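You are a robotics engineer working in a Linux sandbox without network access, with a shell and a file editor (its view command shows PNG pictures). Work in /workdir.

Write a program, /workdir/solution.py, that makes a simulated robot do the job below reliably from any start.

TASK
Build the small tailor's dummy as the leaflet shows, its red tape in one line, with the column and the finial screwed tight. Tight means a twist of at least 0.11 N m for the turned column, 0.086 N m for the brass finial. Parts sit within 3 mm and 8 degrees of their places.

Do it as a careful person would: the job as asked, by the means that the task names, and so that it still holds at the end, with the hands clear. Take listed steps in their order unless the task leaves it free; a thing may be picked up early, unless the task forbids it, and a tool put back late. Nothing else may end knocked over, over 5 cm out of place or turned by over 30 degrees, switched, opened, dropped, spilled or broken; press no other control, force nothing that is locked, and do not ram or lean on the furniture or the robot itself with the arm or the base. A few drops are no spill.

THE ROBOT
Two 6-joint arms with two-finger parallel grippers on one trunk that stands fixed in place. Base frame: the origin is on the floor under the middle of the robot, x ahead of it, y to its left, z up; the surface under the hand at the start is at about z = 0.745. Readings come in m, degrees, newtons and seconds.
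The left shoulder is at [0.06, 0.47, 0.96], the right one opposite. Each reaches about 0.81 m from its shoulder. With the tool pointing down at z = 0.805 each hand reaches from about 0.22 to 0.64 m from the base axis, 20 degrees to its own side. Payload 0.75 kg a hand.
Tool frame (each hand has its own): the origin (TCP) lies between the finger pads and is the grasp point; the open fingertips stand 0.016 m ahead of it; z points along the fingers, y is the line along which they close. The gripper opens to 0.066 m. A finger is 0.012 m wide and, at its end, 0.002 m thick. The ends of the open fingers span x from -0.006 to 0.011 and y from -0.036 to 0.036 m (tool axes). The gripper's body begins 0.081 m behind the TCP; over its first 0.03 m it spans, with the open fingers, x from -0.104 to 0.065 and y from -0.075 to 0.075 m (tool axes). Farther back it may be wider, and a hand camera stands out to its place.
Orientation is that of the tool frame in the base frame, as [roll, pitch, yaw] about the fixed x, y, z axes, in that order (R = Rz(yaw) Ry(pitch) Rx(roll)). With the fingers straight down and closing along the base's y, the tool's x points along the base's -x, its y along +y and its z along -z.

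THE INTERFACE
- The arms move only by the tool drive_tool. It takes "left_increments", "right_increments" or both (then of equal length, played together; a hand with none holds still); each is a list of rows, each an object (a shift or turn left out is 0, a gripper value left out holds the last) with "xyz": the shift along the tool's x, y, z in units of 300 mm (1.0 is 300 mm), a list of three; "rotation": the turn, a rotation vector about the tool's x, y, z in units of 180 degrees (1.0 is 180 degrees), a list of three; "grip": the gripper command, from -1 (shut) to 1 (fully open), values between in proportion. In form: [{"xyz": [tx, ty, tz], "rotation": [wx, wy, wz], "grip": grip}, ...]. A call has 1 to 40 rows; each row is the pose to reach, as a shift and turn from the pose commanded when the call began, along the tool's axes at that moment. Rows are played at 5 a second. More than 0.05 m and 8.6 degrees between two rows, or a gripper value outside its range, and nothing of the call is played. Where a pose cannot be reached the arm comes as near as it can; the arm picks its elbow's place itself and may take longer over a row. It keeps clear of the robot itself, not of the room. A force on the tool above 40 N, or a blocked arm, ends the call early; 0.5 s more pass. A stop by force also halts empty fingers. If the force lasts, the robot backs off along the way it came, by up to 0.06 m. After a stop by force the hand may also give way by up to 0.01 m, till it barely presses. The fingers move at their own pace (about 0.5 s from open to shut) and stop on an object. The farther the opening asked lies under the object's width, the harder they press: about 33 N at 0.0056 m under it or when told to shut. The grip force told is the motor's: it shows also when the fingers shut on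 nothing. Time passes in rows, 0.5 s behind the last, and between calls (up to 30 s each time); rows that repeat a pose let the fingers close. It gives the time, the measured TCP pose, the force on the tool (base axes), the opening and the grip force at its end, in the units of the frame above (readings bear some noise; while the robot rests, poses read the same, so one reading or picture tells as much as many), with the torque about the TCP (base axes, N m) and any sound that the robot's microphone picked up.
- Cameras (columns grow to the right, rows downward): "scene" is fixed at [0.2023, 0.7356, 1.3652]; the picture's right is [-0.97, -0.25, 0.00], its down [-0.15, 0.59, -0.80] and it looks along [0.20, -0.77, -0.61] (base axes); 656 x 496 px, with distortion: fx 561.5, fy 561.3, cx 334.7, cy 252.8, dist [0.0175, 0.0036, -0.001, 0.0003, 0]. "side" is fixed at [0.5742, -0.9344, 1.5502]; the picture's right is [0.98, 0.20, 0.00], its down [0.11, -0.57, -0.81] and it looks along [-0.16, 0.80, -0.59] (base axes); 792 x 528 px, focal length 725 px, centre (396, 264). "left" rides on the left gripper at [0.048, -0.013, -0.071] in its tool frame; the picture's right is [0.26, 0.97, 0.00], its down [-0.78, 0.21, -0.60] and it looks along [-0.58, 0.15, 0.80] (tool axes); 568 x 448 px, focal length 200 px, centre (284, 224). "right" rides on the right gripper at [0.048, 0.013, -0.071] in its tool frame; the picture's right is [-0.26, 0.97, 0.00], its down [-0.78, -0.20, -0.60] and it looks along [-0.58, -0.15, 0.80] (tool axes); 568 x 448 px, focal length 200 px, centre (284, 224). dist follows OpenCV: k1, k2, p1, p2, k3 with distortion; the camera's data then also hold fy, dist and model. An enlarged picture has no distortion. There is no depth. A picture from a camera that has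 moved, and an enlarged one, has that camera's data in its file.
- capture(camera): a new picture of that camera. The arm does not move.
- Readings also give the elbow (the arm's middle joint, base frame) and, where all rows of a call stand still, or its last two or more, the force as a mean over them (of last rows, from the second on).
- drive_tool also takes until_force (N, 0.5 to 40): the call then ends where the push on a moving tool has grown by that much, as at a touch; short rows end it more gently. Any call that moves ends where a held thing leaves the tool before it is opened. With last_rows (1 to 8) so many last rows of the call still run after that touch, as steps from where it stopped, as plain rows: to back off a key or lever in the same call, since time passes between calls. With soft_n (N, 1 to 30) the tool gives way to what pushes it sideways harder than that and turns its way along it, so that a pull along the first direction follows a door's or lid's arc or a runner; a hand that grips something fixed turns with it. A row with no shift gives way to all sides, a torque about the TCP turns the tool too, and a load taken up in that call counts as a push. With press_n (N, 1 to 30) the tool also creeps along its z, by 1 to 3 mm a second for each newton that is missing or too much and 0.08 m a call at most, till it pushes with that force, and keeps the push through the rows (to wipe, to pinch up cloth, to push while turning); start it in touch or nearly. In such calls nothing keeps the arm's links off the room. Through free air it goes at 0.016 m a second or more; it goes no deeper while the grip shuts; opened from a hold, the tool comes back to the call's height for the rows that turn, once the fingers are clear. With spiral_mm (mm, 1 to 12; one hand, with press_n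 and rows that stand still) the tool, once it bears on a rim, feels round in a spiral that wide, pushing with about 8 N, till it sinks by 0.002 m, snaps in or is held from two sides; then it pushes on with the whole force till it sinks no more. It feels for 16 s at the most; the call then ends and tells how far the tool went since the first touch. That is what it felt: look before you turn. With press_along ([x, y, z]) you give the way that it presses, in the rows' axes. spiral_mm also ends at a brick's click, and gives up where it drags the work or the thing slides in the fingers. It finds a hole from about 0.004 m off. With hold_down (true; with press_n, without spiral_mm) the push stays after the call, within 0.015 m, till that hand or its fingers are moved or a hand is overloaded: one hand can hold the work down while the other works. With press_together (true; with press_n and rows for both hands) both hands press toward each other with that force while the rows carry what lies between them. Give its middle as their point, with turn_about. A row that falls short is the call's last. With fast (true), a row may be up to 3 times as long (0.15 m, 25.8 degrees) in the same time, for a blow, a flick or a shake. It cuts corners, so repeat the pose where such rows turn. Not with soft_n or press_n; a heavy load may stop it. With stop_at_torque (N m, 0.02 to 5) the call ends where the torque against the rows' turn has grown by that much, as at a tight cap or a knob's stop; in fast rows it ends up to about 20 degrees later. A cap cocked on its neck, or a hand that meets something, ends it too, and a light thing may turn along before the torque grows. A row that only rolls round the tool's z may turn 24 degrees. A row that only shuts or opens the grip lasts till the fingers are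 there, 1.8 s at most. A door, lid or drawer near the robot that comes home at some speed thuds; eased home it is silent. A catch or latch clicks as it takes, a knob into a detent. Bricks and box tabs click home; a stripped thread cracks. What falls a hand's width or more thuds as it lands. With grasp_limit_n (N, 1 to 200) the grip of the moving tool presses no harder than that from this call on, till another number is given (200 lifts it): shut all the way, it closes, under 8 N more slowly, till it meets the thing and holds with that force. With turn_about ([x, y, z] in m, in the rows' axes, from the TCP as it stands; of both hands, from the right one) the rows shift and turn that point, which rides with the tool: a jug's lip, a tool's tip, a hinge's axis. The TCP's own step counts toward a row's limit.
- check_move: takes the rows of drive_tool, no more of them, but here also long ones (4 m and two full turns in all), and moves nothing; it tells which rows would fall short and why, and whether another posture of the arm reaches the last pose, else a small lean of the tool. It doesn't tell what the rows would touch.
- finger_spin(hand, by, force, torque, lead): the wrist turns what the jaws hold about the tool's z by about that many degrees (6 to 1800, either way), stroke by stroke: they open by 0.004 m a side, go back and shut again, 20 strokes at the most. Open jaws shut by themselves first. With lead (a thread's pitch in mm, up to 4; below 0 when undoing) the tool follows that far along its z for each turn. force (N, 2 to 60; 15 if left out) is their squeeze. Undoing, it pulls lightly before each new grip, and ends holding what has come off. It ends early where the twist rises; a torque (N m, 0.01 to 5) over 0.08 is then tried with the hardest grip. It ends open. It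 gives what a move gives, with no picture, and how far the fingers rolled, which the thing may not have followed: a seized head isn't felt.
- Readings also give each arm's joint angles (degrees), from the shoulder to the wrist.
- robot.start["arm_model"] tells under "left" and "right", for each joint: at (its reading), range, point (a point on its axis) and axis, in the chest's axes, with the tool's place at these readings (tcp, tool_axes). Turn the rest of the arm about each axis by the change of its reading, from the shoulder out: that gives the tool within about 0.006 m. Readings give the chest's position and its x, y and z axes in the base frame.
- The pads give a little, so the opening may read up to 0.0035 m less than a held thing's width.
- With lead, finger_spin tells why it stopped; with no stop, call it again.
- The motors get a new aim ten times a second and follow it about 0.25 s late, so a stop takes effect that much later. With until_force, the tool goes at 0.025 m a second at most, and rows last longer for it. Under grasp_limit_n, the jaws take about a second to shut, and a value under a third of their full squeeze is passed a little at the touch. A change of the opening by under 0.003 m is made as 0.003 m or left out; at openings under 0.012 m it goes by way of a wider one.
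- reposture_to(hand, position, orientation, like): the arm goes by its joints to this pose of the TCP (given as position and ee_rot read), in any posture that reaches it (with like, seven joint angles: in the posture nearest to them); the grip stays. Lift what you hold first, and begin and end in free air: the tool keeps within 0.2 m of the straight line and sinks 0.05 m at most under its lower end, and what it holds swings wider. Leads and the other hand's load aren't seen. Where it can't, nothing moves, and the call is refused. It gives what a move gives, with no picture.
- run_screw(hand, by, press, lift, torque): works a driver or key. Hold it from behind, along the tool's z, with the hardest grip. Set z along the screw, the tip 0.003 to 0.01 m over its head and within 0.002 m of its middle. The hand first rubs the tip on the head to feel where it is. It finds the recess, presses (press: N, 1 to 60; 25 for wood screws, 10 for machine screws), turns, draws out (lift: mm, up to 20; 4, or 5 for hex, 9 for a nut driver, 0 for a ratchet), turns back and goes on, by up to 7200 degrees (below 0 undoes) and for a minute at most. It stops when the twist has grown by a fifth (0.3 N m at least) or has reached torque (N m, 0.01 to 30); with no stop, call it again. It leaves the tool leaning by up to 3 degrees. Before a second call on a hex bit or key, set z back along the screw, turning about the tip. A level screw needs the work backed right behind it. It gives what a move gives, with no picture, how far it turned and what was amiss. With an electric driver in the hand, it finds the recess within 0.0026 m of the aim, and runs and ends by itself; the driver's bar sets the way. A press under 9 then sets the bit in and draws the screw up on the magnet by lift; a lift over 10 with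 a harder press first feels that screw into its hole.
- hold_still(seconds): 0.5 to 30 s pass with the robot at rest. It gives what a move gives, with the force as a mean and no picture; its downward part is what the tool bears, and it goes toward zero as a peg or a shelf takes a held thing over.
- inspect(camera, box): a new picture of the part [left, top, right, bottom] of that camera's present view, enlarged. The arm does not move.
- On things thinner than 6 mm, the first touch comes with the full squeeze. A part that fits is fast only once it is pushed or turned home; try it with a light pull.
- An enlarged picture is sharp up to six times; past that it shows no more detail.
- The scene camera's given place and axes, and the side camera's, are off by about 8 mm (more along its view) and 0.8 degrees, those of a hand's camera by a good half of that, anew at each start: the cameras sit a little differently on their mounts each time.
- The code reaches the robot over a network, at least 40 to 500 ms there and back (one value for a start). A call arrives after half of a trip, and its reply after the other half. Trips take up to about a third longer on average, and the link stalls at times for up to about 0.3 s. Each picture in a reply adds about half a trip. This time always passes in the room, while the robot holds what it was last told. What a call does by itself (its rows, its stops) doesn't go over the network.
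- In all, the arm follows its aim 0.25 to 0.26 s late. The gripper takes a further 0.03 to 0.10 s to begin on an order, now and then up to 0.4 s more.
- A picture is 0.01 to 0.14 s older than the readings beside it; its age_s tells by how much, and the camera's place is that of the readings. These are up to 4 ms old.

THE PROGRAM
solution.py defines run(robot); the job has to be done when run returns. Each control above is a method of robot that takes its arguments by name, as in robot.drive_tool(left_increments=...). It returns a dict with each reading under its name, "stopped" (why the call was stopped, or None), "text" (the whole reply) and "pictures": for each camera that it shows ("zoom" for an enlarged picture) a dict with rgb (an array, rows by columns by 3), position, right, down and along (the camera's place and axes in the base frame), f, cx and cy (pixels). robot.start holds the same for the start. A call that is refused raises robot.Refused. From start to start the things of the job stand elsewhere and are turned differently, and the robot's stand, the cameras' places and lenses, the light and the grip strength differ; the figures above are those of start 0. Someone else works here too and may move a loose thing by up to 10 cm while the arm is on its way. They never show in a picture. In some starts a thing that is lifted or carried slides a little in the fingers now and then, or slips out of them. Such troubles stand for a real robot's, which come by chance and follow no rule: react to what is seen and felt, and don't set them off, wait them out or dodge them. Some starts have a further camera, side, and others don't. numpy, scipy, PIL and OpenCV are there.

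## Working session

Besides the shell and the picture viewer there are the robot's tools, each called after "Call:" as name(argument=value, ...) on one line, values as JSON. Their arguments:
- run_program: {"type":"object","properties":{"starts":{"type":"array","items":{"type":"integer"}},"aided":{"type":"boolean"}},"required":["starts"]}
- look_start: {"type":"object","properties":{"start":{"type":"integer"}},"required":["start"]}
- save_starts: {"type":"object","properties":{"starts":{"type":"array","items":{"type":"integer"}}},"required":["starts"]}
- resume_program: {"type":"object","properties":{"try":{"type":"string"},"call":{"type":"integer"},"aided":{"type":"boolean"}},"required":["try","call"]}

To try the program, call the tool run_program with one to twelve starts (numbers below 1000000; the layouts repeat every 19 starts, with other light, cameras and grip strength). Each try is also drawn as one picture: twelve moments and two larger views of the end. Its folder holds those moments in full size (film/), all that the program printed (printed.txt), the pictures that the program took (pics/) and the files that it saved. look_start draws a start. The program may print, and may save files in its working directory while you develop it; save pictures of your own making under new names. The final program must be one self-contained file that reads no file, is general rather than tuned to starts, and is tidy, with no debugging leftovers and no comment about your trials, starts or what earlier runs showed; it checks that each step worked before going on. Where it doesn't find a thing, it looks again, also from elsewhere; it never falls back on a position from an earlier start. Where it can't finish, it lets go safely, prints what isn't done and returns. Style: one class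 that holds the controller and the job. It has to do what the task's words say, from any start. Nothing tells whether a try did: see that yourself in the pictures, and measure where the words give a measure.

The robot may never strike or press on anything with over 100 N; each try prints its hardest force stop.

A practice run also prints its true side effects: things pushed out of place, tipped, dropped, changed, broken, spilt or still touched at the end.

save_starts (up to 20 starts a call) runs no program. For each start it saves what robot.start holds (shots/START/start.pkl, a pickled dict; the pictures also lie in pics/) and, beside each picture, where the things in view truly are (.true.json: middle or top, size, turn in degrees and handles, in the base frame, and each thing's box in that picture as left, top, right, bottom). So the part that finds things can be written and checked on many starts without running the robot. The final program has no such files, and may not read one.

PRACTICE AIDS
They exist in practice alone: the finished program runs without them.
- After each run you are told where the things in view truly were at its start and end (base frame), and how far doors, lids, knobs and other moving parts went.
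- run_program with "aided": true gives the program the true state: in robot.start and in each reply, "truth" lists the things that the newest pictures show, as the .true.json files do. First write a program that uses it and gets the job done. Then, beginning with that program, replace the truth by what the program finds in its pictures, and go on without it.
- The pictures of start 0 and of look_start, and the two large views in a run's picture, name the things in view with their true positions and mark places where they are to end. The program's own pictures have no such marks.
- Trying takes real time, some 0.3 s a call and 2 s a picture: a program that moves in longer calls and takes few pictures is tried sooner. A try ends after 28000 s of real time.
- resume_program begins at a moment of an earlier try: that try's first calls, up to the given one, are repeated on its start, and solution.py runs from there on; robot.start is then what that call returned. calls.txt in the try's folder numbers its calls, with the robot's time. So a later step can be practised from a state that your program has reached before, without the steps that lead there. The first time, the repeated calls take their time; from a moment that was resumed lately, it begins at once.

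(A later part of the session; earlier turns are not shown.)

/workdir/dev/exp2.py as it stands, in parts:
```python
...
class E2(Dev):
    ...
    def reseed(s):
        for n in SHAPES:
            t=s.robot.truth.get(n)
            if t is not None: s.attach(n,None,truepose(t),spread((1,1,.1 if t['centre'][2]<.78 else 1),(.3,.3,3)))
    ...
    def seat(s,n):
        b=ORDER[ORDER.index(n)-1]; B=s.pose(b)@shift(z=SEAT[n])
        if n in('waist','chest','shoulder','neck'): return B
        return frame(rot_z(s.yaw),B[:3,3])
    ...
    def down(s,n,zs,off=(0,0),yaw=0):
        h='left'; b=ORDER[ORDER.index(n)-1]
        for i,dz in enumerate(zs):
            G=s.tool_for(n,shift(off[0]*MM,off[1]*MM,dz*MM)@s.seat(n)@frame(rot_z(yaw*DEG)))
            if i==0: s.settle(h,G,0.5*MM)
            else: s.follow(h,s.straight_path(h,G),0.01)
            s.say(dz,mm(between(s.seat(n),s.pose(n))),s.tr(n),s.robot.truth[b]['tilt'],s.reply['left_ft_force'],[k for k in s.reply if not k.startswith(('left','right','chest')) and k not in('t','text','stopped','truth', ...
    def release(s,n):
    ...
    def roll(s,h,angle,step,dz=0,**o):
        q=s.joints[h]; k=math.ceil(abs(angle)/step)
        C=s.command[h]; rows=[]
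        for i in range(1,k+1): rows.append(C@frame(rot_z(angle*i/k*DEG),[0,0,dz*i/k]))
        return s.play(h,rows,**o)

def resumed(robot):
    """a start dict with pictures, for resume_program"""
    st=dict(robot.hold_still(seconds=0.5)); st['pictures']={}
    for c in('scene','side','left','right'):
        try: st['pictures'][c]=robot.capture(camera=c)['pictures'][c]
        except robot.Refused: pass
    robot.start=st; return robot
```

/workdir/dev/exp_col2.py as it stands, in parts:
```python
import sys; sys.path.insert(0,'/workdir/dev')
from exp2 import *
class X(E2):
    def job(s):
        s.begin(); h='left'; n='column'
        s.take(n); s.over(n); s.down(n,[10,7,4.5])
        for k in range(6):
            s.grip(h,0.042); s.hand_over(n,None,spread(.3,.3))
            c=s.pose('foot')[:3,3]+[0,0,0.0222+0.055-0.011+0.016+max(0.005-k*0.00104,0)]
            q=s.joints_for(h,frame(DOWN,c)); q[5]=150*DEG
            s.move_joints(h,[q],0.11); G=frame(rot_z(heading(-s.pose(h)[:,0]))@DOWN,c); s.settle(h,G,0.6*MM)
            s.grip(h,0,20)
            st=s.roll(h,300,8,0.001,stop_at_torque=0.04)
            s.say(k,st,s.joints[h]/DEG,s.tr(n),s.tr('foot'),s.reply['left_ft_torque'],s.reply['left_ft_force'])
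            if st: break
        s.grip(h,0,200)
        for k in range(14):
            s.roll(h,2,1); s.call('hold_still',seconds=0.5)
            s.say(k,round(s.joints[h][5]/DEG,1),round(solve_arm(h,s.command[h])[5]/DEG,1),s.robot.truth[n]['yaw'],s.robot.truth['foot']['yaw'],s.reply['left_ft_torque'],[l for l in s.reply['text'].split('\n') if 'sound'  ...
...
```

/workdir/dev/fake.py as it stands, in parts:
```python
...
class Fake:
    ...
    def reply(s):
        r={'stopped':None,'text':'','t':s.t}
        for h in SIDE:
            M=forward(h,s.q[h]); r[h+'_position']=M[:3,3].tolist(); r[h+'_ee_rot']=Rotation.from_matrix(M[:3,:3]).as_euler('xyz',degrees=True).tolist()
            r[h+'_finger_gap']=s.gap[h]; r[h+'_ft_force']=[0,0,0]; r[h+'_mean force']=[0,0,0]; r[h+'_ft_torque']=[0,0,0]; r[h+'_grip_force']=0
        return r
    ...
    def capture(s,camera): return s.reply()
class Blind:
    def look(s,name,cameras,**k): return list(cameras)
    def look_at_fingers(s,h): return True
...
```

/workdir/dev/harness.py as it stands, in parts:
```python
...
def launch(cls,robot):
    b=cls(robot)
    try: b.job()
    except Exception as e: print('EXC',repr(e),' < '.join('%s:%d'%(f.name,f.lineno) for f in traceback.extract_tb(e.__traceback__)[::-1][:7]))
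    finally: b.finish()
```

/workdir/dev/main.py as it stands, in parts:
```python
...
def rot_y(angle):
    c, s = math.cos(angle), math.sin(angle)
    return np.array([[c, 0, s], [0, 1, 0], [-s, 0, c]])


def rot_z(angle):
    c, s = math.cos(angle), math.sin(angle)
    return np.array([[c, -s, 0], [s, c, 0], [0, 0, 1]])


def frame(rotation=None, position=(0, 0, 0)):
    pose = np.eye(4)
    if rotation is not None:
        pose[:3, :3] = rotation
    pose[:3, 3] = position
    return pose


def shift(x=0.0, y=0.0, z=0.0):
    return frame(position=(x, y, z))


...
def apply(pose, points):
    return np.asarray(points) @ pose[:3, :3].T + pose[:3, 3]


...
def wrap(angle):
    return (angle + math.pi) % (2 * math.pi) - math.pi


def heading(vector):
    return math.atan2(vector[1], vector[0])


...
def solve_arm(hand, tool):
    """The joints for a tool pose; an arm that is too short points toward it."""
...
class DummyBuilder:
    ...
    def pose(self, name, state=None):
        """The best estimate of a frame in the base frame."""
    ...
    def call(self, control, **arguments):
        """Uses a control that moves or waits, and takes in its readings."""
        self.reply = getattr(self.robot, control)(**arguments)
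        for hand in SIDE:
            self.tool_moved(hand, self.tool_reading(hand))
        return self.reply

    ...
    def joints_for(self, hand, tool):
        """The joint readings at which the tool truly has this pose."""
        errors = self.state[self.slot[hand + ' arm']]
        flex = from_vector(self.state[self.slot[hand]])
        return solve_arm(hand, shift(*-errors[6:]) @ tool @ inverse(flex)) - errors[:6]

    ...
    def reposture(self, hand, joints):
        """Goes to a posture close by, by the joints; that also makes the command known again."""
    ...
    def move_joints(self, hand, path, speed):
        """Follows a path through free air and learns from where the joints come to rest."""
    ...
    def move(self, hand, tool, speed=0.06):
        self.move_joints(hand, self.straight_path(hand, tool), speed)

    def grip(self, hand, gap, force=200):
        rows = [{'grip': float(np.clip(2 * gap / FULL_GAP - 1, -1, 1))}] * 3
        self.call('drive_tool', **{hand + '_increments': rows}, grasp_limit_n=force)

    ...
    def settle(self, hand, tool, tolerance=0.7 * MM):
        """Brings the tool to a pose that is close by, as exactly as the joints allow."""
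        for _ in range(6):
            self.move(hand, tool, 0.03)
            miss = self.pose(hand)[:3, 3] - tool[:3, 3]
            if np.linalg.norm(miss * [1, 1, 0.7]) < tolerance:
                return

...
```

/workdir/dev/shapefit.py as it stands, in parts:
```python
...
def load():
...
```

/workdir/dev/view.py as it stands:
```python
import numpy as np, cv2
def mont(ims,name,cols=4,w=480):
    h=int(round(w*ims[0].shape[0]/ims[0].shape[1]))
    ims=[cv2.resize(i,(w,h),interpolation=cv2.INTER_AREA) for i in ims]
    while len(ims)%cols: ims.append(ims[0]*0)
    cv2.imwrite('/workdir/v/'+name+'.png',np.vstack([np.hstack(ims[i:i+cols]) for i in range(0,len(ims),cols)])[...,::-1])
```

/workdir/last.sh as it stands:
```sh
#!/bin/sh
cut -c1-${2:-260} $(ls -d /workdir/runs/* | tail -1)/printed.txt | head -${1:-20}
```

View /workdir/start0/pics/000_scene.png

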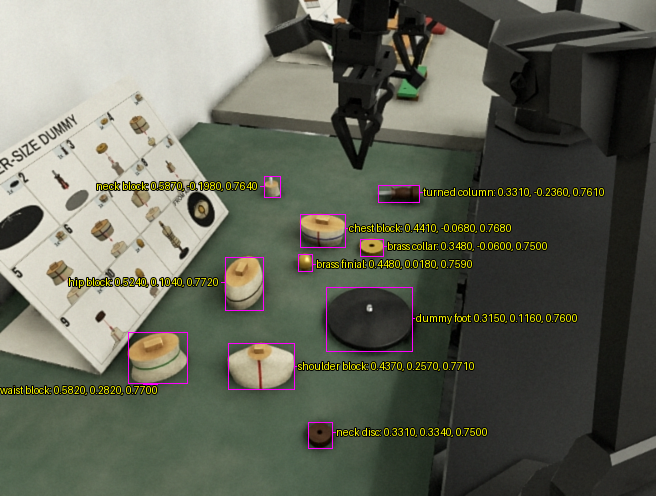

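```bash
cd /workdir; cat > solution.py <<'EOF'
import sys; sys.path.insert(0,'/workdir/dev')
from exp2 import *
class X(E2):
    def st(s):
        T=s.robot.truth
        return ' '.join('%s %s'%(n[:3],T[n]['yaw']) for n in ('foot','column','collar','hip','shoulder','neck','disc','finial'))+' z %s tilt %s'%(T['finial']['centre'],T['finial']['tilt'])
    def job(s):
        h='left'; n='finial'
        for c in s.fixed_cameras: s.robot.capture(camera=c)
        s.reseed(); s.say(s.joints[h]/DEG,s.st())
        s.reposture(h,s.joints[h]); s.say(s.joints[h]/DEG,s.st())
        P0=s.pose(h)[:3,3].copy()
        z0=s.robot.truth[n]['centre'][2]
        for k in range(10):
            q=s.joints[h][5]/DEG
            st=s.roll(h,q+150,8,0.001,stop_at_torque=0.1)
            s.say(k,st,round(s.joints[h][5]/DEG),s.st(),s.reply['left_ft_torque'],s.reply['left_ft_force'])
            if st: break
            s.grip(h,0.036)
            c=P0+[0,0,s.robot.truth[n]['centre'][2]-z0]
            R=s.pose(h)[:3,:3]
            q=s.joints[h].copy(); q[5]=150*DEG
            s.move_joints(h,[q],0.11); G=frame(s.pose(h)[:3,:3],c); s.settle(h,G,0.6*MM)
            s.grip(h,0,200); s.say('regrip',s.gap(h),s.st())
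def run(robot):
    launch(X,resumed(robot))
EOF
```

```text
(no output)
```

Call:
resume_program(try="022_start0", call=817, aided=true)

```text
start 0: the program ran to its end; ended at 1568 s after 103 calls; force stops 0; side effects: df finial is still touched; picture: runs/023_start0/film.png
truly, at the start (base frame, m): dummy foot middle [0.315, 0.116, 0.76], turned -161.0 degrees; brass collar middle [0.348, -0.06, 0.75], turned -157.0 degrees; hip block middle [0.524, 0.104, 0.772], turned 91.0 degrees; waist block middle [0.582, 0.282, 0.77], turned 42.0 degrees; chest block middle [0.441, -0.068, 0.768], turned -179.0 degrees; shoulder block middle [0.437, 0.257, 0.771], turned -163.0 degrees; neck block middle [0.587, -0.198, 0.764], turned 20.0 degrees; neck disc middle [0.331, 0.334, 0.75], turned 170.0 degrees; turned column middle [0.331, -0.236, 0.761], turned 11.0 degrees; brass finial middle [0.448, 0.018, 0.759], turned -146.0 degrees
truly, at the end (base frame, m): dummy foot middle [0.312, 0.12, 0.76], turned 174.0 degrees; hip block middle [0.313, 0.119, 0.86], turned -100.0 degrees; waist block middle [0.313, 0.119, 0.902], turned -102.0 degrees; chest block middle [0.309, 0.12, 0.941], turned -103.0 degrees; shoulder block middle [0.31, 0.12, 0.981], turned -105.0 degrees; neck block middle [0.312, 0.119, 1.016], turned -105.0 degrees; neck disc middle [0.312, 0.119, 1.024], turned 21.0 degrees; turned column middle [0.312, 0.12, 0.808], turned -97.0 degrees; brass finial middle [0.313, 0.119, 1.044], turned -100.0 degrees
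 24.0 nec 23.0 dis 149.0 fin 123.0 z [0.313, 0.119, 1.048] tilt 0
[22 t1329] 2 None -150 foo 174.0 col -97.0 col -142.0 hip 23.0 sho 19.0 nec 17.0 dis 143.0 fin -177.0 z [0.312, 0.12, 1.048] tilt 3 [0.05, 0.02, 0.03] [1.2, -1.6, 0.2]
[28 t1347] regrip 0.0234 foo 174.0 col -97.0 col -142.0 hip 22.0 sho 19.0 nec 18.0 dis 143.0 fin -179.0 z [0.313, 0.121, 1.047] tilt 0
[30 t1357] 3 None -150 foo 174.0 col -97.0 col -142.0 hip 20.0 sho 16.0 nec 15.0 dis 140.0 fin -120.0 z [0.311, 0.119, 1.047] tilt 5 [0.11, 0.04, 0.02] [0.8, -1.3, 2.1]
[38 t1378] regrip 0.0234 foo 174.0 col -97.0 col -142.0 hip 20.0 sho 16.0 nec 16.0 dis 142.0 fin -118.0 z [0.313, 0.12, 1.046] tilt 0
[40 t1388] 4 None -149 foo 174.0 col -97.0 col -142.0 hip 17.0 sho 13.0 nec 11.0 dis 137.0 fin -55.0 z [0.312, 0.12, 1.046] tilt 4 [0.08, 0.07, 0.05] [1.0, -0.8, 1.0]
[49 t1411] regrip 0.0229 foo 174.0 col -97.0 col -142.0 hip 17.0 sho 13.0 nec 13.0 dis 138.0 fin -54.0 z [0.313, 0.12, 1.045] tilt 0
[51 t1420] 5 None -149 foo 174.0 col -97.0 col -142.0 hip 15.0 sho 11.0 nec 9.0 dis 134.0 fin 6.0 z [0.31, 0.119, 1.045] tilt 3 [0.04, -0.01, 0.05] [0.6, 1.6, 1.7]
[61 t1444] regrip 0.0239 foo 174.0 col -97.0 col -142.0 hip 15.0 sho 11.0 nec 10.0 dis 135.0 fin 7.0 z [0.313, 0.12, 1.045] tilt 0
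[63 t1454] 6 None -150 foo 174.0 col -97.0 col -142.0 hip 13.0 sho 9.0 nec 7.0 dis 132.0 fin 67.0 z [0.313, 0.118, 1.045] tilt 4 [0.09, 0.07, 0.08] [-1.3, 0.2, 2.6]
[70 t1473] regrip 0.0231 foo 174.0 col -97.0 col -142.0 hip 12.0 sho 8.0 nec 9.0 dis 134.0 fin 69.0 z [0.314, 0.12, 1.044] tilt 0
[72 t1484] 7 None -149 foo 174.0 col -97.0 col -142.0 hip 135.0 sho 130.0 nec 127.0 dis -108.0 fin 132.0 z [0.313, 0.118, 1.044] tilt 2 [0.02, 0.05, 0.07] [-1.0, 0.1, 0.3]
[80 t1506] regrip 0.0231 foo 174.0 col -97.0 col -142.0 hip 135.0 sho 131.0 nec 128.0 dis -106.0 fin 133.0 z [0.313, 0.12, 1.044] tilt 0
[82 t1518] 8 None -150 foo 174.0 col -97.0 col -142.0 hip -165.0 sho -171.0 nec -172.0 dis -46.0 fin -167.0 z [0.309, 0.117, 1.045] tilt 5 [0.01, 0.0, 0.07] [0.4, -0.2, -0.5]
[89 t1538] regrip 0.0234 foo 174.0 col -97.0 col -142.0 hip -166.0 sho -170.0 nec -170.0 dis -44.0 fin -165.0 z [0.313, 0.12, 1.044] tilt 0
[91 t1549] 9 None -150 foo 174.0 col -97.0 col -142.0 hip -100.0 sho -105.0 nec -106.0 dis 19.0 fin -102.0 z [0.311, 0.118, 1.046] tilt 5 [0.01, 0.05, 0.02] [0.1, 0.7, -0.1]
[98 t1568] regrip 0.0229 foo 174.0 col -97.0 col -142.0 hip -100.0 sho -105.0 nec -105.0 dis 21.0 fin -100.0 z [0.313, 0.119, 1.044] tilt 0
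```

```bash
cd /workdir; head -8 runs/023_start0/printed.txt | cut -c1-200; sed -n '815,826p;880,896p' runs/023_start0/calls.txt; grep -n "^70 \|^71 " runs/023_start0/texts.txt
```

```text
[2 t1262] [53.   13.19 73.12  3.05 92.98 -3.44] foo 174.0 col -97.0 col -142.0 hip 28.0 sho 28.0 nec 28.0 dis 154.0 fin -153.0 z [0.312, 0.118, 1.049] tilt 1
[3 t1267] [53.   13.18 73.1   3.05 93.01 -3.45] foo 174.0 col -97.0 col -142.0 hip 28.0 sho 28.0 nec 28.0 dis 154.0 fin -153.0 z [0.313, 0.118, 1.049] tilt 1
[4 t1272] 0 None -150 foo 174.0 col -97.0 col -142.0 hip 27.0 sho 27.0 nec 24.0 dis 150.0 fin 61.0 z [0.313, 0.118, 1.049] tilt 2 [0.02, 0.05, 0.06] [0.7, -2.0, 0.4]
[12 t1293] regrip 0.0239 foo 174.0 col -97.0 col -142.0 hip 27.0 sho 27.0 nec 25.0 dis 151.0 fin 61.0 z [0.312, 0.119, 1.049] tilt 0
[14 t1302] 1 None -149 foo 174.0 col -97.0 col -142.0 hip 25.0 sho 24.0 nec 23.0 dis 149.0 fin 122.0 z [0.311, 0.119, 1.049] tilt 3 [0.02, 0.0, 0.05] [-0.3, 0.0, -1.2]
[20 t1320] regrip 0.0226 foo 174.0 col -97.0 col -142.0 hip 25.0 sho 24.0 nec 23.0 dis 149.0 fin 123.0 z [0.313, 0.119, 1.048] tilt 0
[22 t1329] 2 None -150 foo 174.0 col -97.0 col -142.0 hip 23.0 sho 19.0 nec 17.0 dis 143.0 fin -177.0 z [0.312, 0.12, 1.048] tilt 3 [0.05, 0.02, 0.03] [1.2, -1.6, 0.2]
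[28 t1347] regrip 0.0234 foo 174.0 col -97.0 col -142.0 hip 22.0 sho 19.0 nec 18.0 dis 143.0 fin -179.0 z [0.313, 0.121, 1.047] tilt 0
815 1257.4 s drive_tool
816 1259.0 s drive_tool
817 1260.9 s drive_tool
818 1262.2 s hold_still
819 1262.6 s capture
820 1263.2 s capture
821 1263.7 s capture
822 1264.2 s capture
823 1264.8 s capture
824 1265.4 s capture
825 1266.7 s reposture_to
826 1271.5 s drive_tool
880 1439.7 s drive_tool
881 1441.2 s drive_tool
882 1442.6 s drive_tool
883 1444.3 s drive_tool
884 1449.2 s drive_tool
885 1453.7 s drive_tool
886 1455.5 s drive_tool
887 1461.6 s drive_tool
888 1467.2 s drive_tool
889 1468.8 s drive_tool
890 1470.2 s drive_tool
891 1471.7 s drive_tool
892 1473.4 s drive_tool
893 1479.9 s drive_tool
894 1484.5 s drive_tool
895 1486.2 s drive_tool
896 1492.2 s drive_tool
1437:70 drive_tool {'left_increments': 3, 'grasp_limit_n': 200}
1460:71 drive_tool {'left_increments': 20, 'stop_at_torque': 0.1}
```

```bash
cd /workdir; cat > solution.py <<'EOF'
import sys; sys.path.insert(0,'/workdir/dev')
from exp2 import *
class X(E2):
    def st(s):
        T=s.robot.truth
        return ' '.join('%s %.0f'%(n[:3],T[n]['yaw']) for n in ('hip','waist','chest','shoulder','neck','disc','finial'))+' z %s tilt %s %s'%(T['finial']['centre'],T['finial']['tilt'],T['shoulder']['tilt'])
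    def job(s):
        h='left'; n='finial'
        s.reposture(h,s.joints[h])
        for c in s.fixed_cameras: s.robot.capture(camera=c)
        s.reseed(); s.say(s.joints[h]/DEG,s.st())
        P0=s.pose(h).copy()
        s.roll(h,184,8,0); s.say(s.st())
        s.grip(h,0.036)
        s.reposture('right',s.joints['right'])
        for c in s.fixed_cameras: s.robot.capture(camera=c)
        s.reseed()
        g='right'
        s.grip(g,0.02); s.look_at_fingers(g); s.grip(g,0.066); s.look_at_fingers(g)
        def hold():
            S=s.pose('shoulder'); a=heading(S[:,0]); b=heading(S[:3,3]-SHOULDER[g])
            if abs(wrap(a-b))>np.pi/2: a+=np.pi
            return frame(rot_z(a)@rot_y(-np.pi/2)@DOWN,apply(S,[0,0,0.018]))@shift(z=-0.005)
        print(s.joints_for(g,hold())/DEG, s.joints[g]/DEG)
        s.move(g,hold()@shift(z=-0.09))
        for m in ('chest','shoulder'): s.say(s.look(m,[g]+s.fixed_cameras),s.err(m))
        s.move(g,hold()@shift(z=-0.05)); s.say(s.look('shoulder',[g]),s.err('shoulder'))
        s.move(g,hold()); s.settle(g,hold()); s.say(s.st())
        s.grip(g,0,15); s.say('held',s.gap(g),s.reply['right_grip_force'],s.st())
        q=s.joints[h].copy(); q[5]=0
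        s.move_joints(h,[q],0.11); s.settle(h,frame(s.pose(h)[:3,:3],P0[:3,3]),0.6*MM)
        s.grip(h,0,200); s.say('regrip',s.gap(h),s.st())
        for k in range(22):
            s.roll(h,3,1); s.call('hold_still',seconds=0.6)
            s.say(k,round(s.joints[h][5]/DEG,1),round(solve_arm(h,s.command[h])[5]/DEG,1),s.st(),s.reply['left_ft_torque'][2],s.reply['right_ft_torque'][2],[l for l in s.reply['text'].split('\n') if 'sound' in l or 'crack' in l])
def run(robot):
    launch(X,resumed(robot))
EOF
```

```text
(no output)
```

Call:
resume_program(try="023_start0", call=892, aided=true)

```text
start 0: the program ran to its end; ended at 1596 s after 87 calls; force stops 0; side effects: df shoulders is still touched; df finial is still touched; picture: runs/024_start0/film.png
truly, at the start (base frame, m): dummy foot middle [0.315, 0.116, 0.76], turned -161.0 degrees; brass collar middle [0.348, -0.06, 0.75], turned -157.0 degrees; hip block middle [0.524, 0.104, 0.772], turned 91.0 degrees; waist block middle [0.582, 0.282, 0.77], turned 42.0 degrees; chest block middle [0.441, -0.068, 0.768], turned -179.0 degrees; shoulder block middle [0.437, 0.257, 0.771], turned -163.0 degrees; neck block middle [0.587, -0.198, 0.764], turned 20.0 degrees; neck disc middle [0.331, 0.334, 0.75], turned 170.0 degrees; turned column middle [0.331, -0.236, 0.761], turned 11.0 degrees; brass finial middle [0.448, 0.018, 0.759], turned -146.0 degrees
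truly, at the end (base frame, m): dummy foot middle [0.312, 0.12, 0.76], turned 174.0 degrees; hip block middle [0.314, 0.119, 0.86], turned -116.0 degrees; waist block middle [0.314, 0.118, 0.902], turned -117.0 degrees; chest block middle [0.312, 0.118, 0.941], turned -118.0 degrees; shoulder block middle [0.313, 0.117, 0.981], turned -118.0 degrees; neck block middle [0.315, 0.115, 1.016], turned -122.0 degrees; neck disc middle [0.314, 0.115, 1.024], turned 3.0 degrees; turned column middle [0.312, 0.12, 0.808], turned -97.0 degrees; brass finial middle [0.315, 0.114, 1.044], turned -153.0 degrees
1.6 -12.0 hip -113 wai -115 che -116 sho -117 nec -121 dis 4 fin -125 z [0.314, 0.116, 1.044] tilt 1 1 0.16 -0.08 []
[48 t1546] 4 -14.5 -15.0 hip -113 wai -115 che -116 sho -117 nec -121 dis 4 fin -128 z [0.314, 0.116, 1.044] tilt 1 1 0.17 -0.1 []
[50 t1549] 5 -17.6 -18.0 hip -113 wai -115 che -116 sho -117 nec -121 dis 4 fin -131 z [0.314, 0.116, 1.044] tilt 1 1 0.2 -0.17 []
[52 t1552] 6 -20.5 -21.0 hip -114 wai -115 che -116 sho -117 nec -122 dis 4 fin -134 z [0.314, 0.116, 1.044] tilt 1 1 0.23 -0.18 []
[54 t1554] 7 -23.4 -24.0 hip -114 wai -115 che -116 sho -117 nec -122 dis 4 fin -136 z [0.313, 0.116, 1.044] tilt 1 1 0.21 -0.2 []
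[56 t1558] 8 -26.5 -27.0 hip -114 wai -115 che -116 sho -117 nec -122 dis 3 fin -139 z [0.313, 0.116, 1.044] tilt 1 1 0.26 -0.22 []
[58 t1560] 9 -29.0 -30.0 hip -114 wai -115 che -116 sho -117 nec -122 dis 3 fin -142 z [0.313, 0.116, 1.044] tilt 1 1 0.26 -0.21 []
[60 t1563] 10 -32.0 -33.0 hip -114 wai -115 che -116 sho -117 nec -122 dis 3 fin -145 z [0.313, 0.116, 1.044] tilt 1 1 0.32 -0.23 []
[62 t1566] 11 -35.3 -36.0 hip -114 wai -115 che -116 sho -118 nec -122 dis 3 fin -147 z [0.313, 0.116, 1.044] tilt 1 1 0.3 -0.23 []
[64 t1569] 12 -38.2 -39.0 hip -114 wai -115 che -116 sho -118 nec -123 dis 3 fin -150 z [0.313, 0.116, 1.044] tilt 1 1 0.34 -0.26 []
[66 t1572] 13 -41.3 -42.0 hip -114 wai -115 che -116 sho -118 nec -123 dis 3 fin -151 z [0.313, 0.116, 1.044] tilt 1 1 0.31 -0.29 []
[68 t1575] 14 -44.0 -45.0 hip -114 wai -116 che -117 sho -118 nec -123 dis 2 fin -152 z [0.314, 0.116, 1.044] tilt 1 1 0.32 -0.29 []
[70 t1578] 15 -47.3 -48.0 hip -115 wai -116 che -117 sho -118 nec -123 dis 2 fin -152 z [0.314, 0.115, 1.044] tilt 1 1 0.3 -0.28 []
[72 t1581] 16 -50.2 -51.0 hip -115 wai -116 che -117 sho -118 nec -123 dis 2 fin -153 z [0.314, 0.115, 1.044] tilt 1 1 0.31 -0.24 []
[74 t1584] 17 -53.1 -54.0 hip -115 wai -116 che -117 sho -118 nec -123 dis 3 fin -153 z [0.315, 0.115, 1.044] tilt 1 1 0.32 -0.24 []
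[76 t1587] 18 -56.6 -57.0 hip -116 wai -116 che -117 sho -118 nec -123 dis 2 fin -154 z [0.315, 0.115, 1.044] tilt 1 1 0.28 -0.23 []
[78 t1590] 19 -59.6 -60.0 hip -116 wai -117 che -117 sho -118 nec -121 dis 4 fin -152 z [0.315, 0.114, 1.044] tilt 2 2 0.04 -0.05 []
[80 t1593] 20 -62.5 -63.0 hip -116 wai -117 che -118 sho -118 nec -121 dis 4 fin -152 z [0.315, 0.114, 1.044] tilt 2 2 0.11 -0.06 []
[82 t1596] 21 -65.3 -66.0 hip -116 wai -117 che -118 sho -118 nec -122 dis 3 fin -153 z [0.315, 0.114, 1.044] tilt 2 2 0.11 -0.16 []
```

```bash
cd /workdir; ./last.sh 40 200
```

```text
[3 t1478] [ 52.54  12.4   75.14   3.74  90.56 150.17] hip 12 wai 11 che 10 sho 9 nec 9 dis 134 fin 69 z [0.314, 0.119, 1.044] tilt 0 0
[5 t1486] hip -112 wai -114 che -115 sho -117 nec -120 dis 5 fin -114 z [0.313, 0.117, 1.044] tilt 2 1
[ 68.59  33.89  98.71   8.23 -42.9   -6.05] [ 66.48  -7.15 127.05  -3.36 -13.46   2.37]
[17 t1497] [] [0. 0. 0. 0. 0.]
[20 t1497] [] [0. 0. 0. 0. 0.]
[22 t1503] [] [0. 0. 0. 0. 0.]
[29 t1515] hip -112 wai -114 che -116 sho -117 nec -118 dis 7 fin -112 z [0.312, 0.12, 1.044] tilt 0 0
[30 t1518] held 0.0419 15.5 hip -113 wai -114 che -116 sho -117 nec -118 dis 7 fin -112 z [0.315, 0.118, 1.044] tilt 1 1
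[38 t1531] regrip 0.0229 hip -113 wai -115 che -116 sho -117 nec -119 dis 7 fin -113 z [0.314, 0.117, 1.044] tilt 1 1
[40 t1534] 0 -2.6 -3.0 hip -113 wai -115 che -116 sho -117 nec -120 dis 5 fin -116 z [0.314, 0.117, 1.044] tilt 1 1 0.04 -0.03 []
[42 t1537] 1 -5.6 -6.0 hip -113 wai -115 che -116 sho -117 nec -121 dis 5 fin -119 z [0.314, 0.116, 1.044] tilt 1 1 0.1 -0.08 []
[44 t1540] 2 -8.2 -9.0 hip -113 wai -115 che -116 sho -117 nec -121 dis 5 fin -121 z [0.314, 0.116, 1.044] tilt 1 1 0.14 -0.1 []
[46 t1543] 3 -11.6 -12.0 hip -113 wai -115 che -116 sho -117 nec -121 dis 4 fin -125 z [0.314, 0.116, 1.044] tilt 1 1 0.16 -0.08 []
[48 t1546] 4 -14.5 -15.0 hip -113 wai -115 che -116 sho -117 nec -121 dis 4 fin -128 z [0.314, 0.116, 1.044] tilt 1 1 0.17 -0.1 []
[50 t1549] 5 -17.6 -18.0 hip -113 wai -115 che -116 sho -117 nec -121 dis 4 fin -131 z [0.314, 0.116, 1.044] tilt 1 1 0.2 -0.17 []
[52 t1552] 6 -20.5 -21.0 hip -114 wai -115 che -116 sho -117 nec -122 dis 4 fin -134 z [0.314, 0.116, 1.044] tilt 1 1 0.23 -0.18 []
[54 t1554] 7 -23.4 -24.0 hip -114 wai -115 che -116 sho -117 nec -122 dis 4 fin -136 z [0.313, 0.116, 1.044] tilt 1 1 0.21 -0.2 []
[56 t1558] 8 -26.5 -27.0 hip -114 wai -115 che -116 sho -117 nec -122 dis 3 fin -139 z [0.313, 0.116, 1.044] tilt 1 1 0.26 -0.22 []
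[58 t1560] 9 -29.0 -30.0 hip -114 wai -115 che -116 sho -117 nec -122 dis 3 fin -142 z [0.313, 0.116, 1.044] tilt 1 1 0.26 -0.21 []
[60 t1563] 10 -32.0 -33.0 hip -114 wai -115 che -116 sho -117 nec -122 dis 3 fin -145 z [0.313, 0.116, 1.044] tilt 1 1 0.32 -0.23 []
[62 t1566] 11 -35.3 -36.0 hip -114 wai -115 che -116 sho -118 nec -122 dis 3 fin -147 z [0.313, 0.116, 1.044] tilt 1 1 0.3 -0.23 []
[64 t1569] 12 -38.2 -39.0 hip -114 wai -115 che -116 sho -118 nec -123 dis 3 fin -150 z [0.313, 0.116, 1.044] tilt 1 1 0.34 -0.26 []
[66 t1572] 13 -41.3 -42.0 hip -114 wai -115 che -116 sho -118 nec -123 dis 3 fin -151 z [0.313, 0.116, 1.044] tilt 1 1 0.31 -0.29 []
[68 t1575] 14 -44.0 -45.0 hip -114 wai -116 che -117 sho -118 nec -123 dis 2 fin -152 z [0.314, 0.116, 1.044] tilt 1 1 0.32 -0.29 []
[70 t1578] 15 -47.3 -48.0 hip -115 wai -116 che -117 sho -118 nec -123 dis 2 fin -152 z [0.314, 0.115, 1.044] tilt 1 1 0.3 -0.28 []
[72 t1581] 16 -50.2 -51.0 hip -115 wai -116 che -117 sho -118 nec -123 dis 2 fin -153 z [0.314, 0.115, 1.044] tilt 1 1 0.31 -0.24 []
[74 t1584] 17 -53.1 -54.0 hip -115 wai -116 che -117 sho -118 nec -123 dis 3 fin -153 z [0.315, 0.115, 1.044] tilt 1 1 0.32 -0.24 []
[76 t1587] 18 -56.6 -57.0 hip -116 wai -116 che -117 sho -118 nec -123 dis 2 fin -154 z [0.315, 0.115, 1.044] tilt 1 1 0.28 -0.23 []
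[78 t1590] 19 -59.6 -60.0 hip -116 wai -117 che -117 sho -118 nec -121 dis 4 fin -152 z [0.315, 0.114, 1.044] tilt 2 2 0.04 -0.05 []
[80 t1593] 20 -62.5 -63.0 hip -116 wai -117 che -118 sho -118 nec -121 dis 4 fin -152 z [0.315, 0.114, 1.044] tilt 2 2 0.11 -0.06 []
[82 t1596] 21 -65.3 -66.0 hip -116 wai -117 che -118 sho -118 nec -122 dis 3 fin -153 z [0.315, 0.114, 1.044] tilt 2 2 0.11 -0.16 []
```

```bash
cd /workdir; ls runs/022_start0/o | wc -l; ls runs/022_start0/o | tail -42 | tr '\n' ' '; python3 -c "
import sys,glob,cv2; sys.path.insert(0,'dev')
from view import mont
f=sorted(glob.glob('runs/022_start0/o/*'))[-16:]
mont([cv2.imread(x)[...,::-1] for x in f],'a',4,400)"
```

```text
262
221_scene_neck.jpg 222_side_neck.jpg 223_left_disc.jpg 224_scene_disc.jpg 225_side_disc.jpg 226_left_disc.jpg 227_left_disc.jpg 228_scene_disc.jpg 229_side_disc.jpg 230_left_disc.jpg 231_right_disc.jpg 232_scene_disc.jpg 233_side_disc.jpg 234_left_neck.jpg 235_right_neck.jpg 236_scene_neck.jpg 237_side_neck.jpg 238_right_disc.jpg 239_scene_disc.jpg 240_side_disc.jpg 241_left_disc.jpg 242_right_disc.jpg 243_scene_disc.jpg 244_side_disc.jpg 245_left_finial.jpg 246_scene_finial.jpg 247_side_finial.jpg 248_left_finial.jpg 249_left_finial.jpg 250_scene_finial.jpg 251_side_finial.jpg 252_left_finial.jpg 253_right_finial.jpg 254_scene_finial.jpg 255_side_finial.jpg 256_left_disc.jpg 257_right_disc.jpg 258_scene_disc.jpg 259_side_disc.jpg 260_right_finial.jpg 261_scene_finial.jpg 262_side_finial.jpg 
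```

View /workdir/v/a.png

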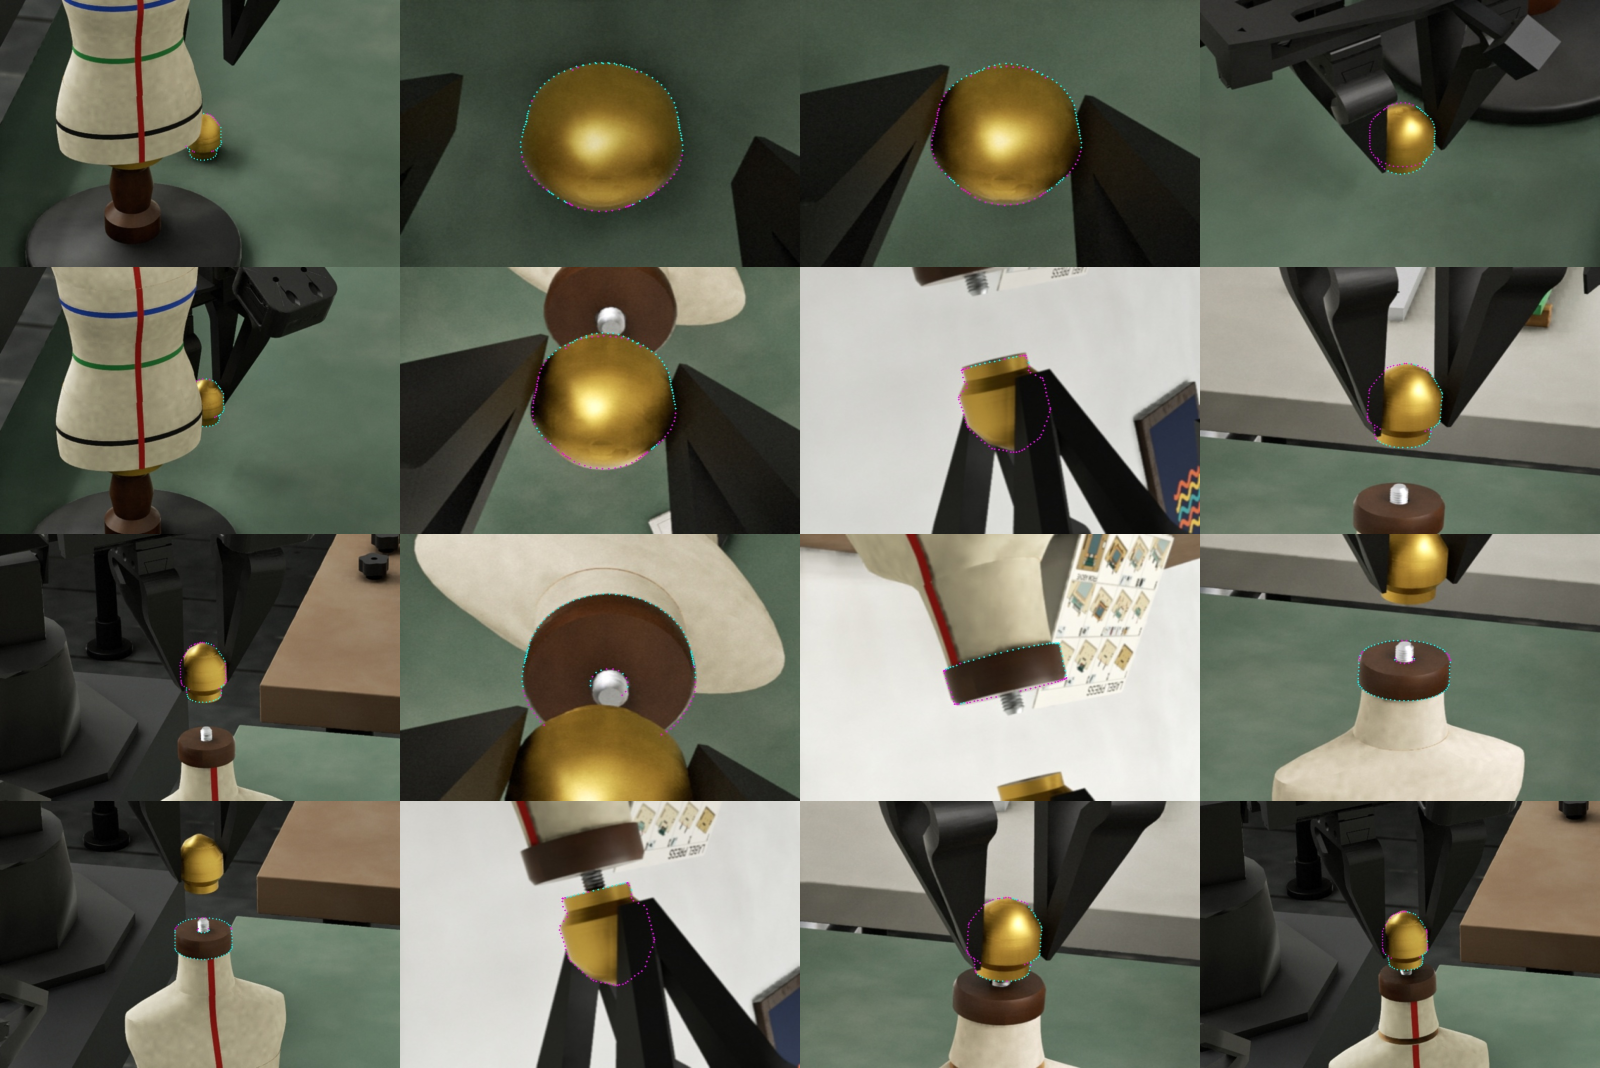

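```bash
cd /workdir; python3 -c "
import sys,glob,cv2,numpy as np
a=cv2.imread('runs/022_start0/o/260_right_finial.jpg')[::-1,::-1]; b=cv2.imread('runs/022_start0/o/254_scene_finial.jpg'); c=cv2.imread('runs/022_start0/o/255_side_finial.jpg')
print(a.shape,b.shape,c.shape)
def crop(i,x,y,r): return cv2.resize(np.ascontiguousarray(i[y-r:y+r,x-r:x+r]),(520,520),interpolation=cv2.INTER_CUBIC)
cv2.imwrite('v/a.png',np.hstack([crop(a,275,225,110),crop(b,335,258,100),crop(c,402,272,80)]))"; sed -n 1,40p dev/shapefit.py | cut -c1-220
```

```text
(448, 568, 3) (502, 656, 3) (528, 792, 3)
import pickle,time,sys,os
from vis import *
import vis
import scipy.sparse as sp, scipy.sparse.linalg as sl
np.set_printoptions(precision=2,suppress=True,linewidth=170)
if os.path.exists('rings.pkl'): RINGS.update(pickle.load(open('rings.pkl','rb')))
def load():
    views=[];parts={};cams={}
    for s in [0,2,6,10]:
        L=pickle.load(open(f'/workdir/runs/006_start{s}/log.pkl','rb'))
        g={c:gains(p) for c,p in L[0][2]['pictures'].items()}
        for n,k,r,t in L:
            for x in r.get('truth',[]):
                if x['name'] in NAMES: parts[s,NAMES[x['name']]]=truepose(x)
        last=None
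        for n,k,r,t in L:
            if n=='hold_still': last=r
            if n!='inspect' or (t[0]=='fixed' and t[2] is None): continue
            key=(s,t[1]) if t[0]=='fixed' else (s,t[1],t[2])
            pic=Pic(r['pictures']['zoom'],g[k['camera']])
            cams.setdefault(key,dict(M=pic.pose.copy(),given=pic.pose,read=last if t[0]=='pose' else None,cmd=t[3] if t[0]=='pose' else None))
            views.append((key,pic))
    return views,parts,cams
views,parts,cams=load(); truth={k:v.copy() for k,v in parts.items()}
if os.path.exists('state.pkl'): parts,cams=pickle.load(open('state.pkl','rb')); first=False
else: first=True
def measure(first):
    obs=[]
    for key,pic in views:
        C=inv(cams[key]['M']); Ms={n:C@M for (s,n),M in parts.items() if s==key[0]}
        for n,M in Ms.items():
            c=app(M,np.array([0,0,HT[n]*5e-4]))
            if c[2]<0.05: continue
            u=project(pic.K,c);H,W=pic.im.shape[:2]
            if not(10<u[0]<W-10 and 10<u[1]<H-10): continue
            oth=[(a,b) for a,b in Ms.items() if a!=n]
            if first: M,sc=coarse(pic,n,M,(0.035 if len(key)==2 else 0.045)*pic.K[0]/c[2],oth)
            f=refine(pic,n,M,oth,Ls=(14,8,5,3) if first else (5,4),sig=(0.01,0.03) if first else (0.001,0.01))
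            if f is None or f['cnt']<20 or f['frac']<0.35: continue
            f.update(key=key,name=n,K=pic.K,pic=pic); obs.append(f)
```

View /workdir/v/a.png

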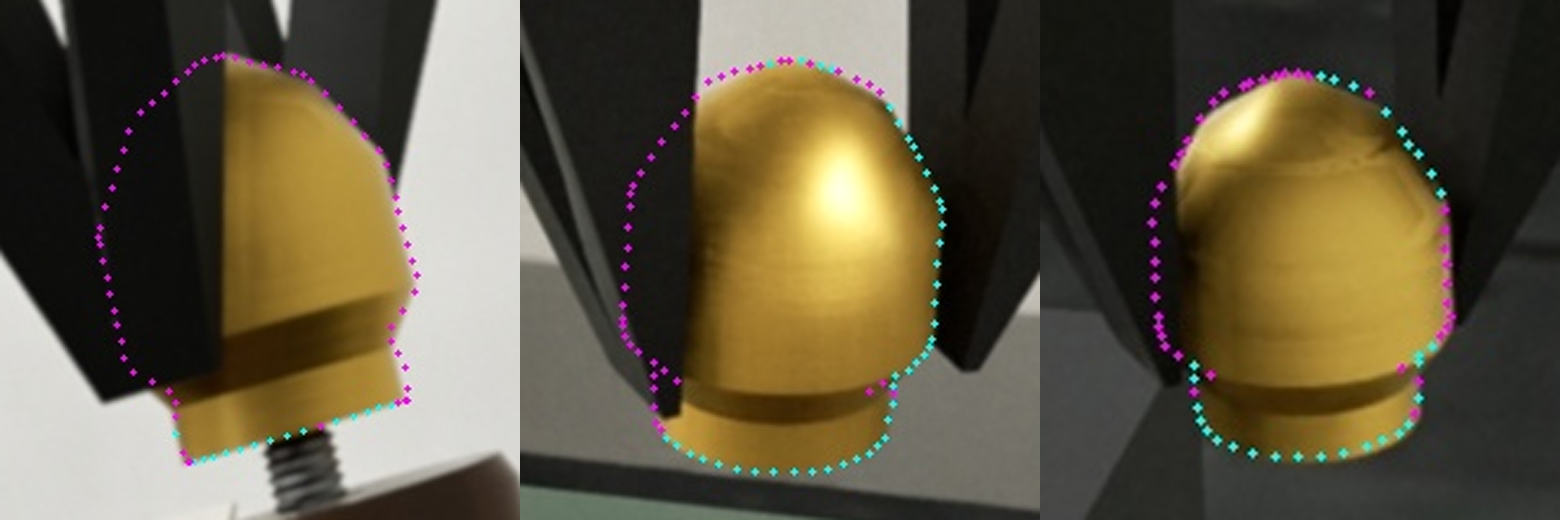

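```bash
cd /workdir; python3 -c "
import json,glob
for s in range(19):
    th={}
    for f in glob.glob(f'shots/{s}/pics/*.true.json'):
        for t in json.load(open(f))['things']: th[t['name']]=t
    print(s,len(glob.glob(f'shots/{s}/pics/*.true.json')),[(k,v['centre'],v['size'],v['yaw']) for k,v in th.items() if 'leaf' in k or 'stand' in k or 'card' in k], len(th))
"; python3 -c "
import sys,glob,cv2; sys.path.insert(0,'dev')
from view import mont
mont([cv2.imread(f'shots/{s}/pics/000_{c}.png')[...,::-1] for s in (4,8,14) for c in ('scene','left','right')],'a',3,520)"
```

```text
0 4 [] 10
1 4 [] 10
2 4 [('leaflet', [0.757, 0.074, 0.878], [0.42, 0.193, 0.265], -92.0)] 11
3 4 [('leaflet', [0.732, 0.202, 0.878], [0.42, 0.193, 0.265], -86.0)] 11
4 4 [] 10
5 4 [('leaflet', [0.712, 0.172, 0.878], [0.42, 0.193, 0.265], -91.0)] 11
6 4 [('leaflet', [0.692, 0.07, 0.878], [0.42, 0.193, 0.265], -82.0)] 11
7 4 [('leaflet', [0.696, 0.171, 0.878], [0.42, 0.193, 0.265], -90.0)] 11
8 4 [('leaflet', [0.704, 0.132, 0.878], [0.42, 0.193, 0.265], -84.0)] 11
9 4 [('leaflet', [0.692, 0.239, 0.878], [0.42, 0.193, 0.265], -92.0)] 11
10 4 [] 10
11 4 [('leaflet', [0.745, 0.219, 0.878], [0.42, 0.193, 0.265], -90.0)] 11
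12 4 [] 10
13 4 [('leaflet', [0.703, 0.293, 0.878], [0.42, 0.193, 0.265], -89.0)] 11
14 4 [('leaflet', [0.753, 0.161, 0.878], [0.42, 0.193, 0.265], -95.0)] 11
15 4 [('leaflet', [0.642, 0.244, 0.878], [0.42, 0.193, 0.265], -92.0)] 11
16 4 [('leaflet', [0.678, 0.188, 0.878], [0.42, 0.193, 0.265], -92.0)] 11
17 4 [] 10
18 4 [('leaflet', [0.703, 0.273, 0.878], [0.42, 0.193, 0.265], -95.0)] 11
```

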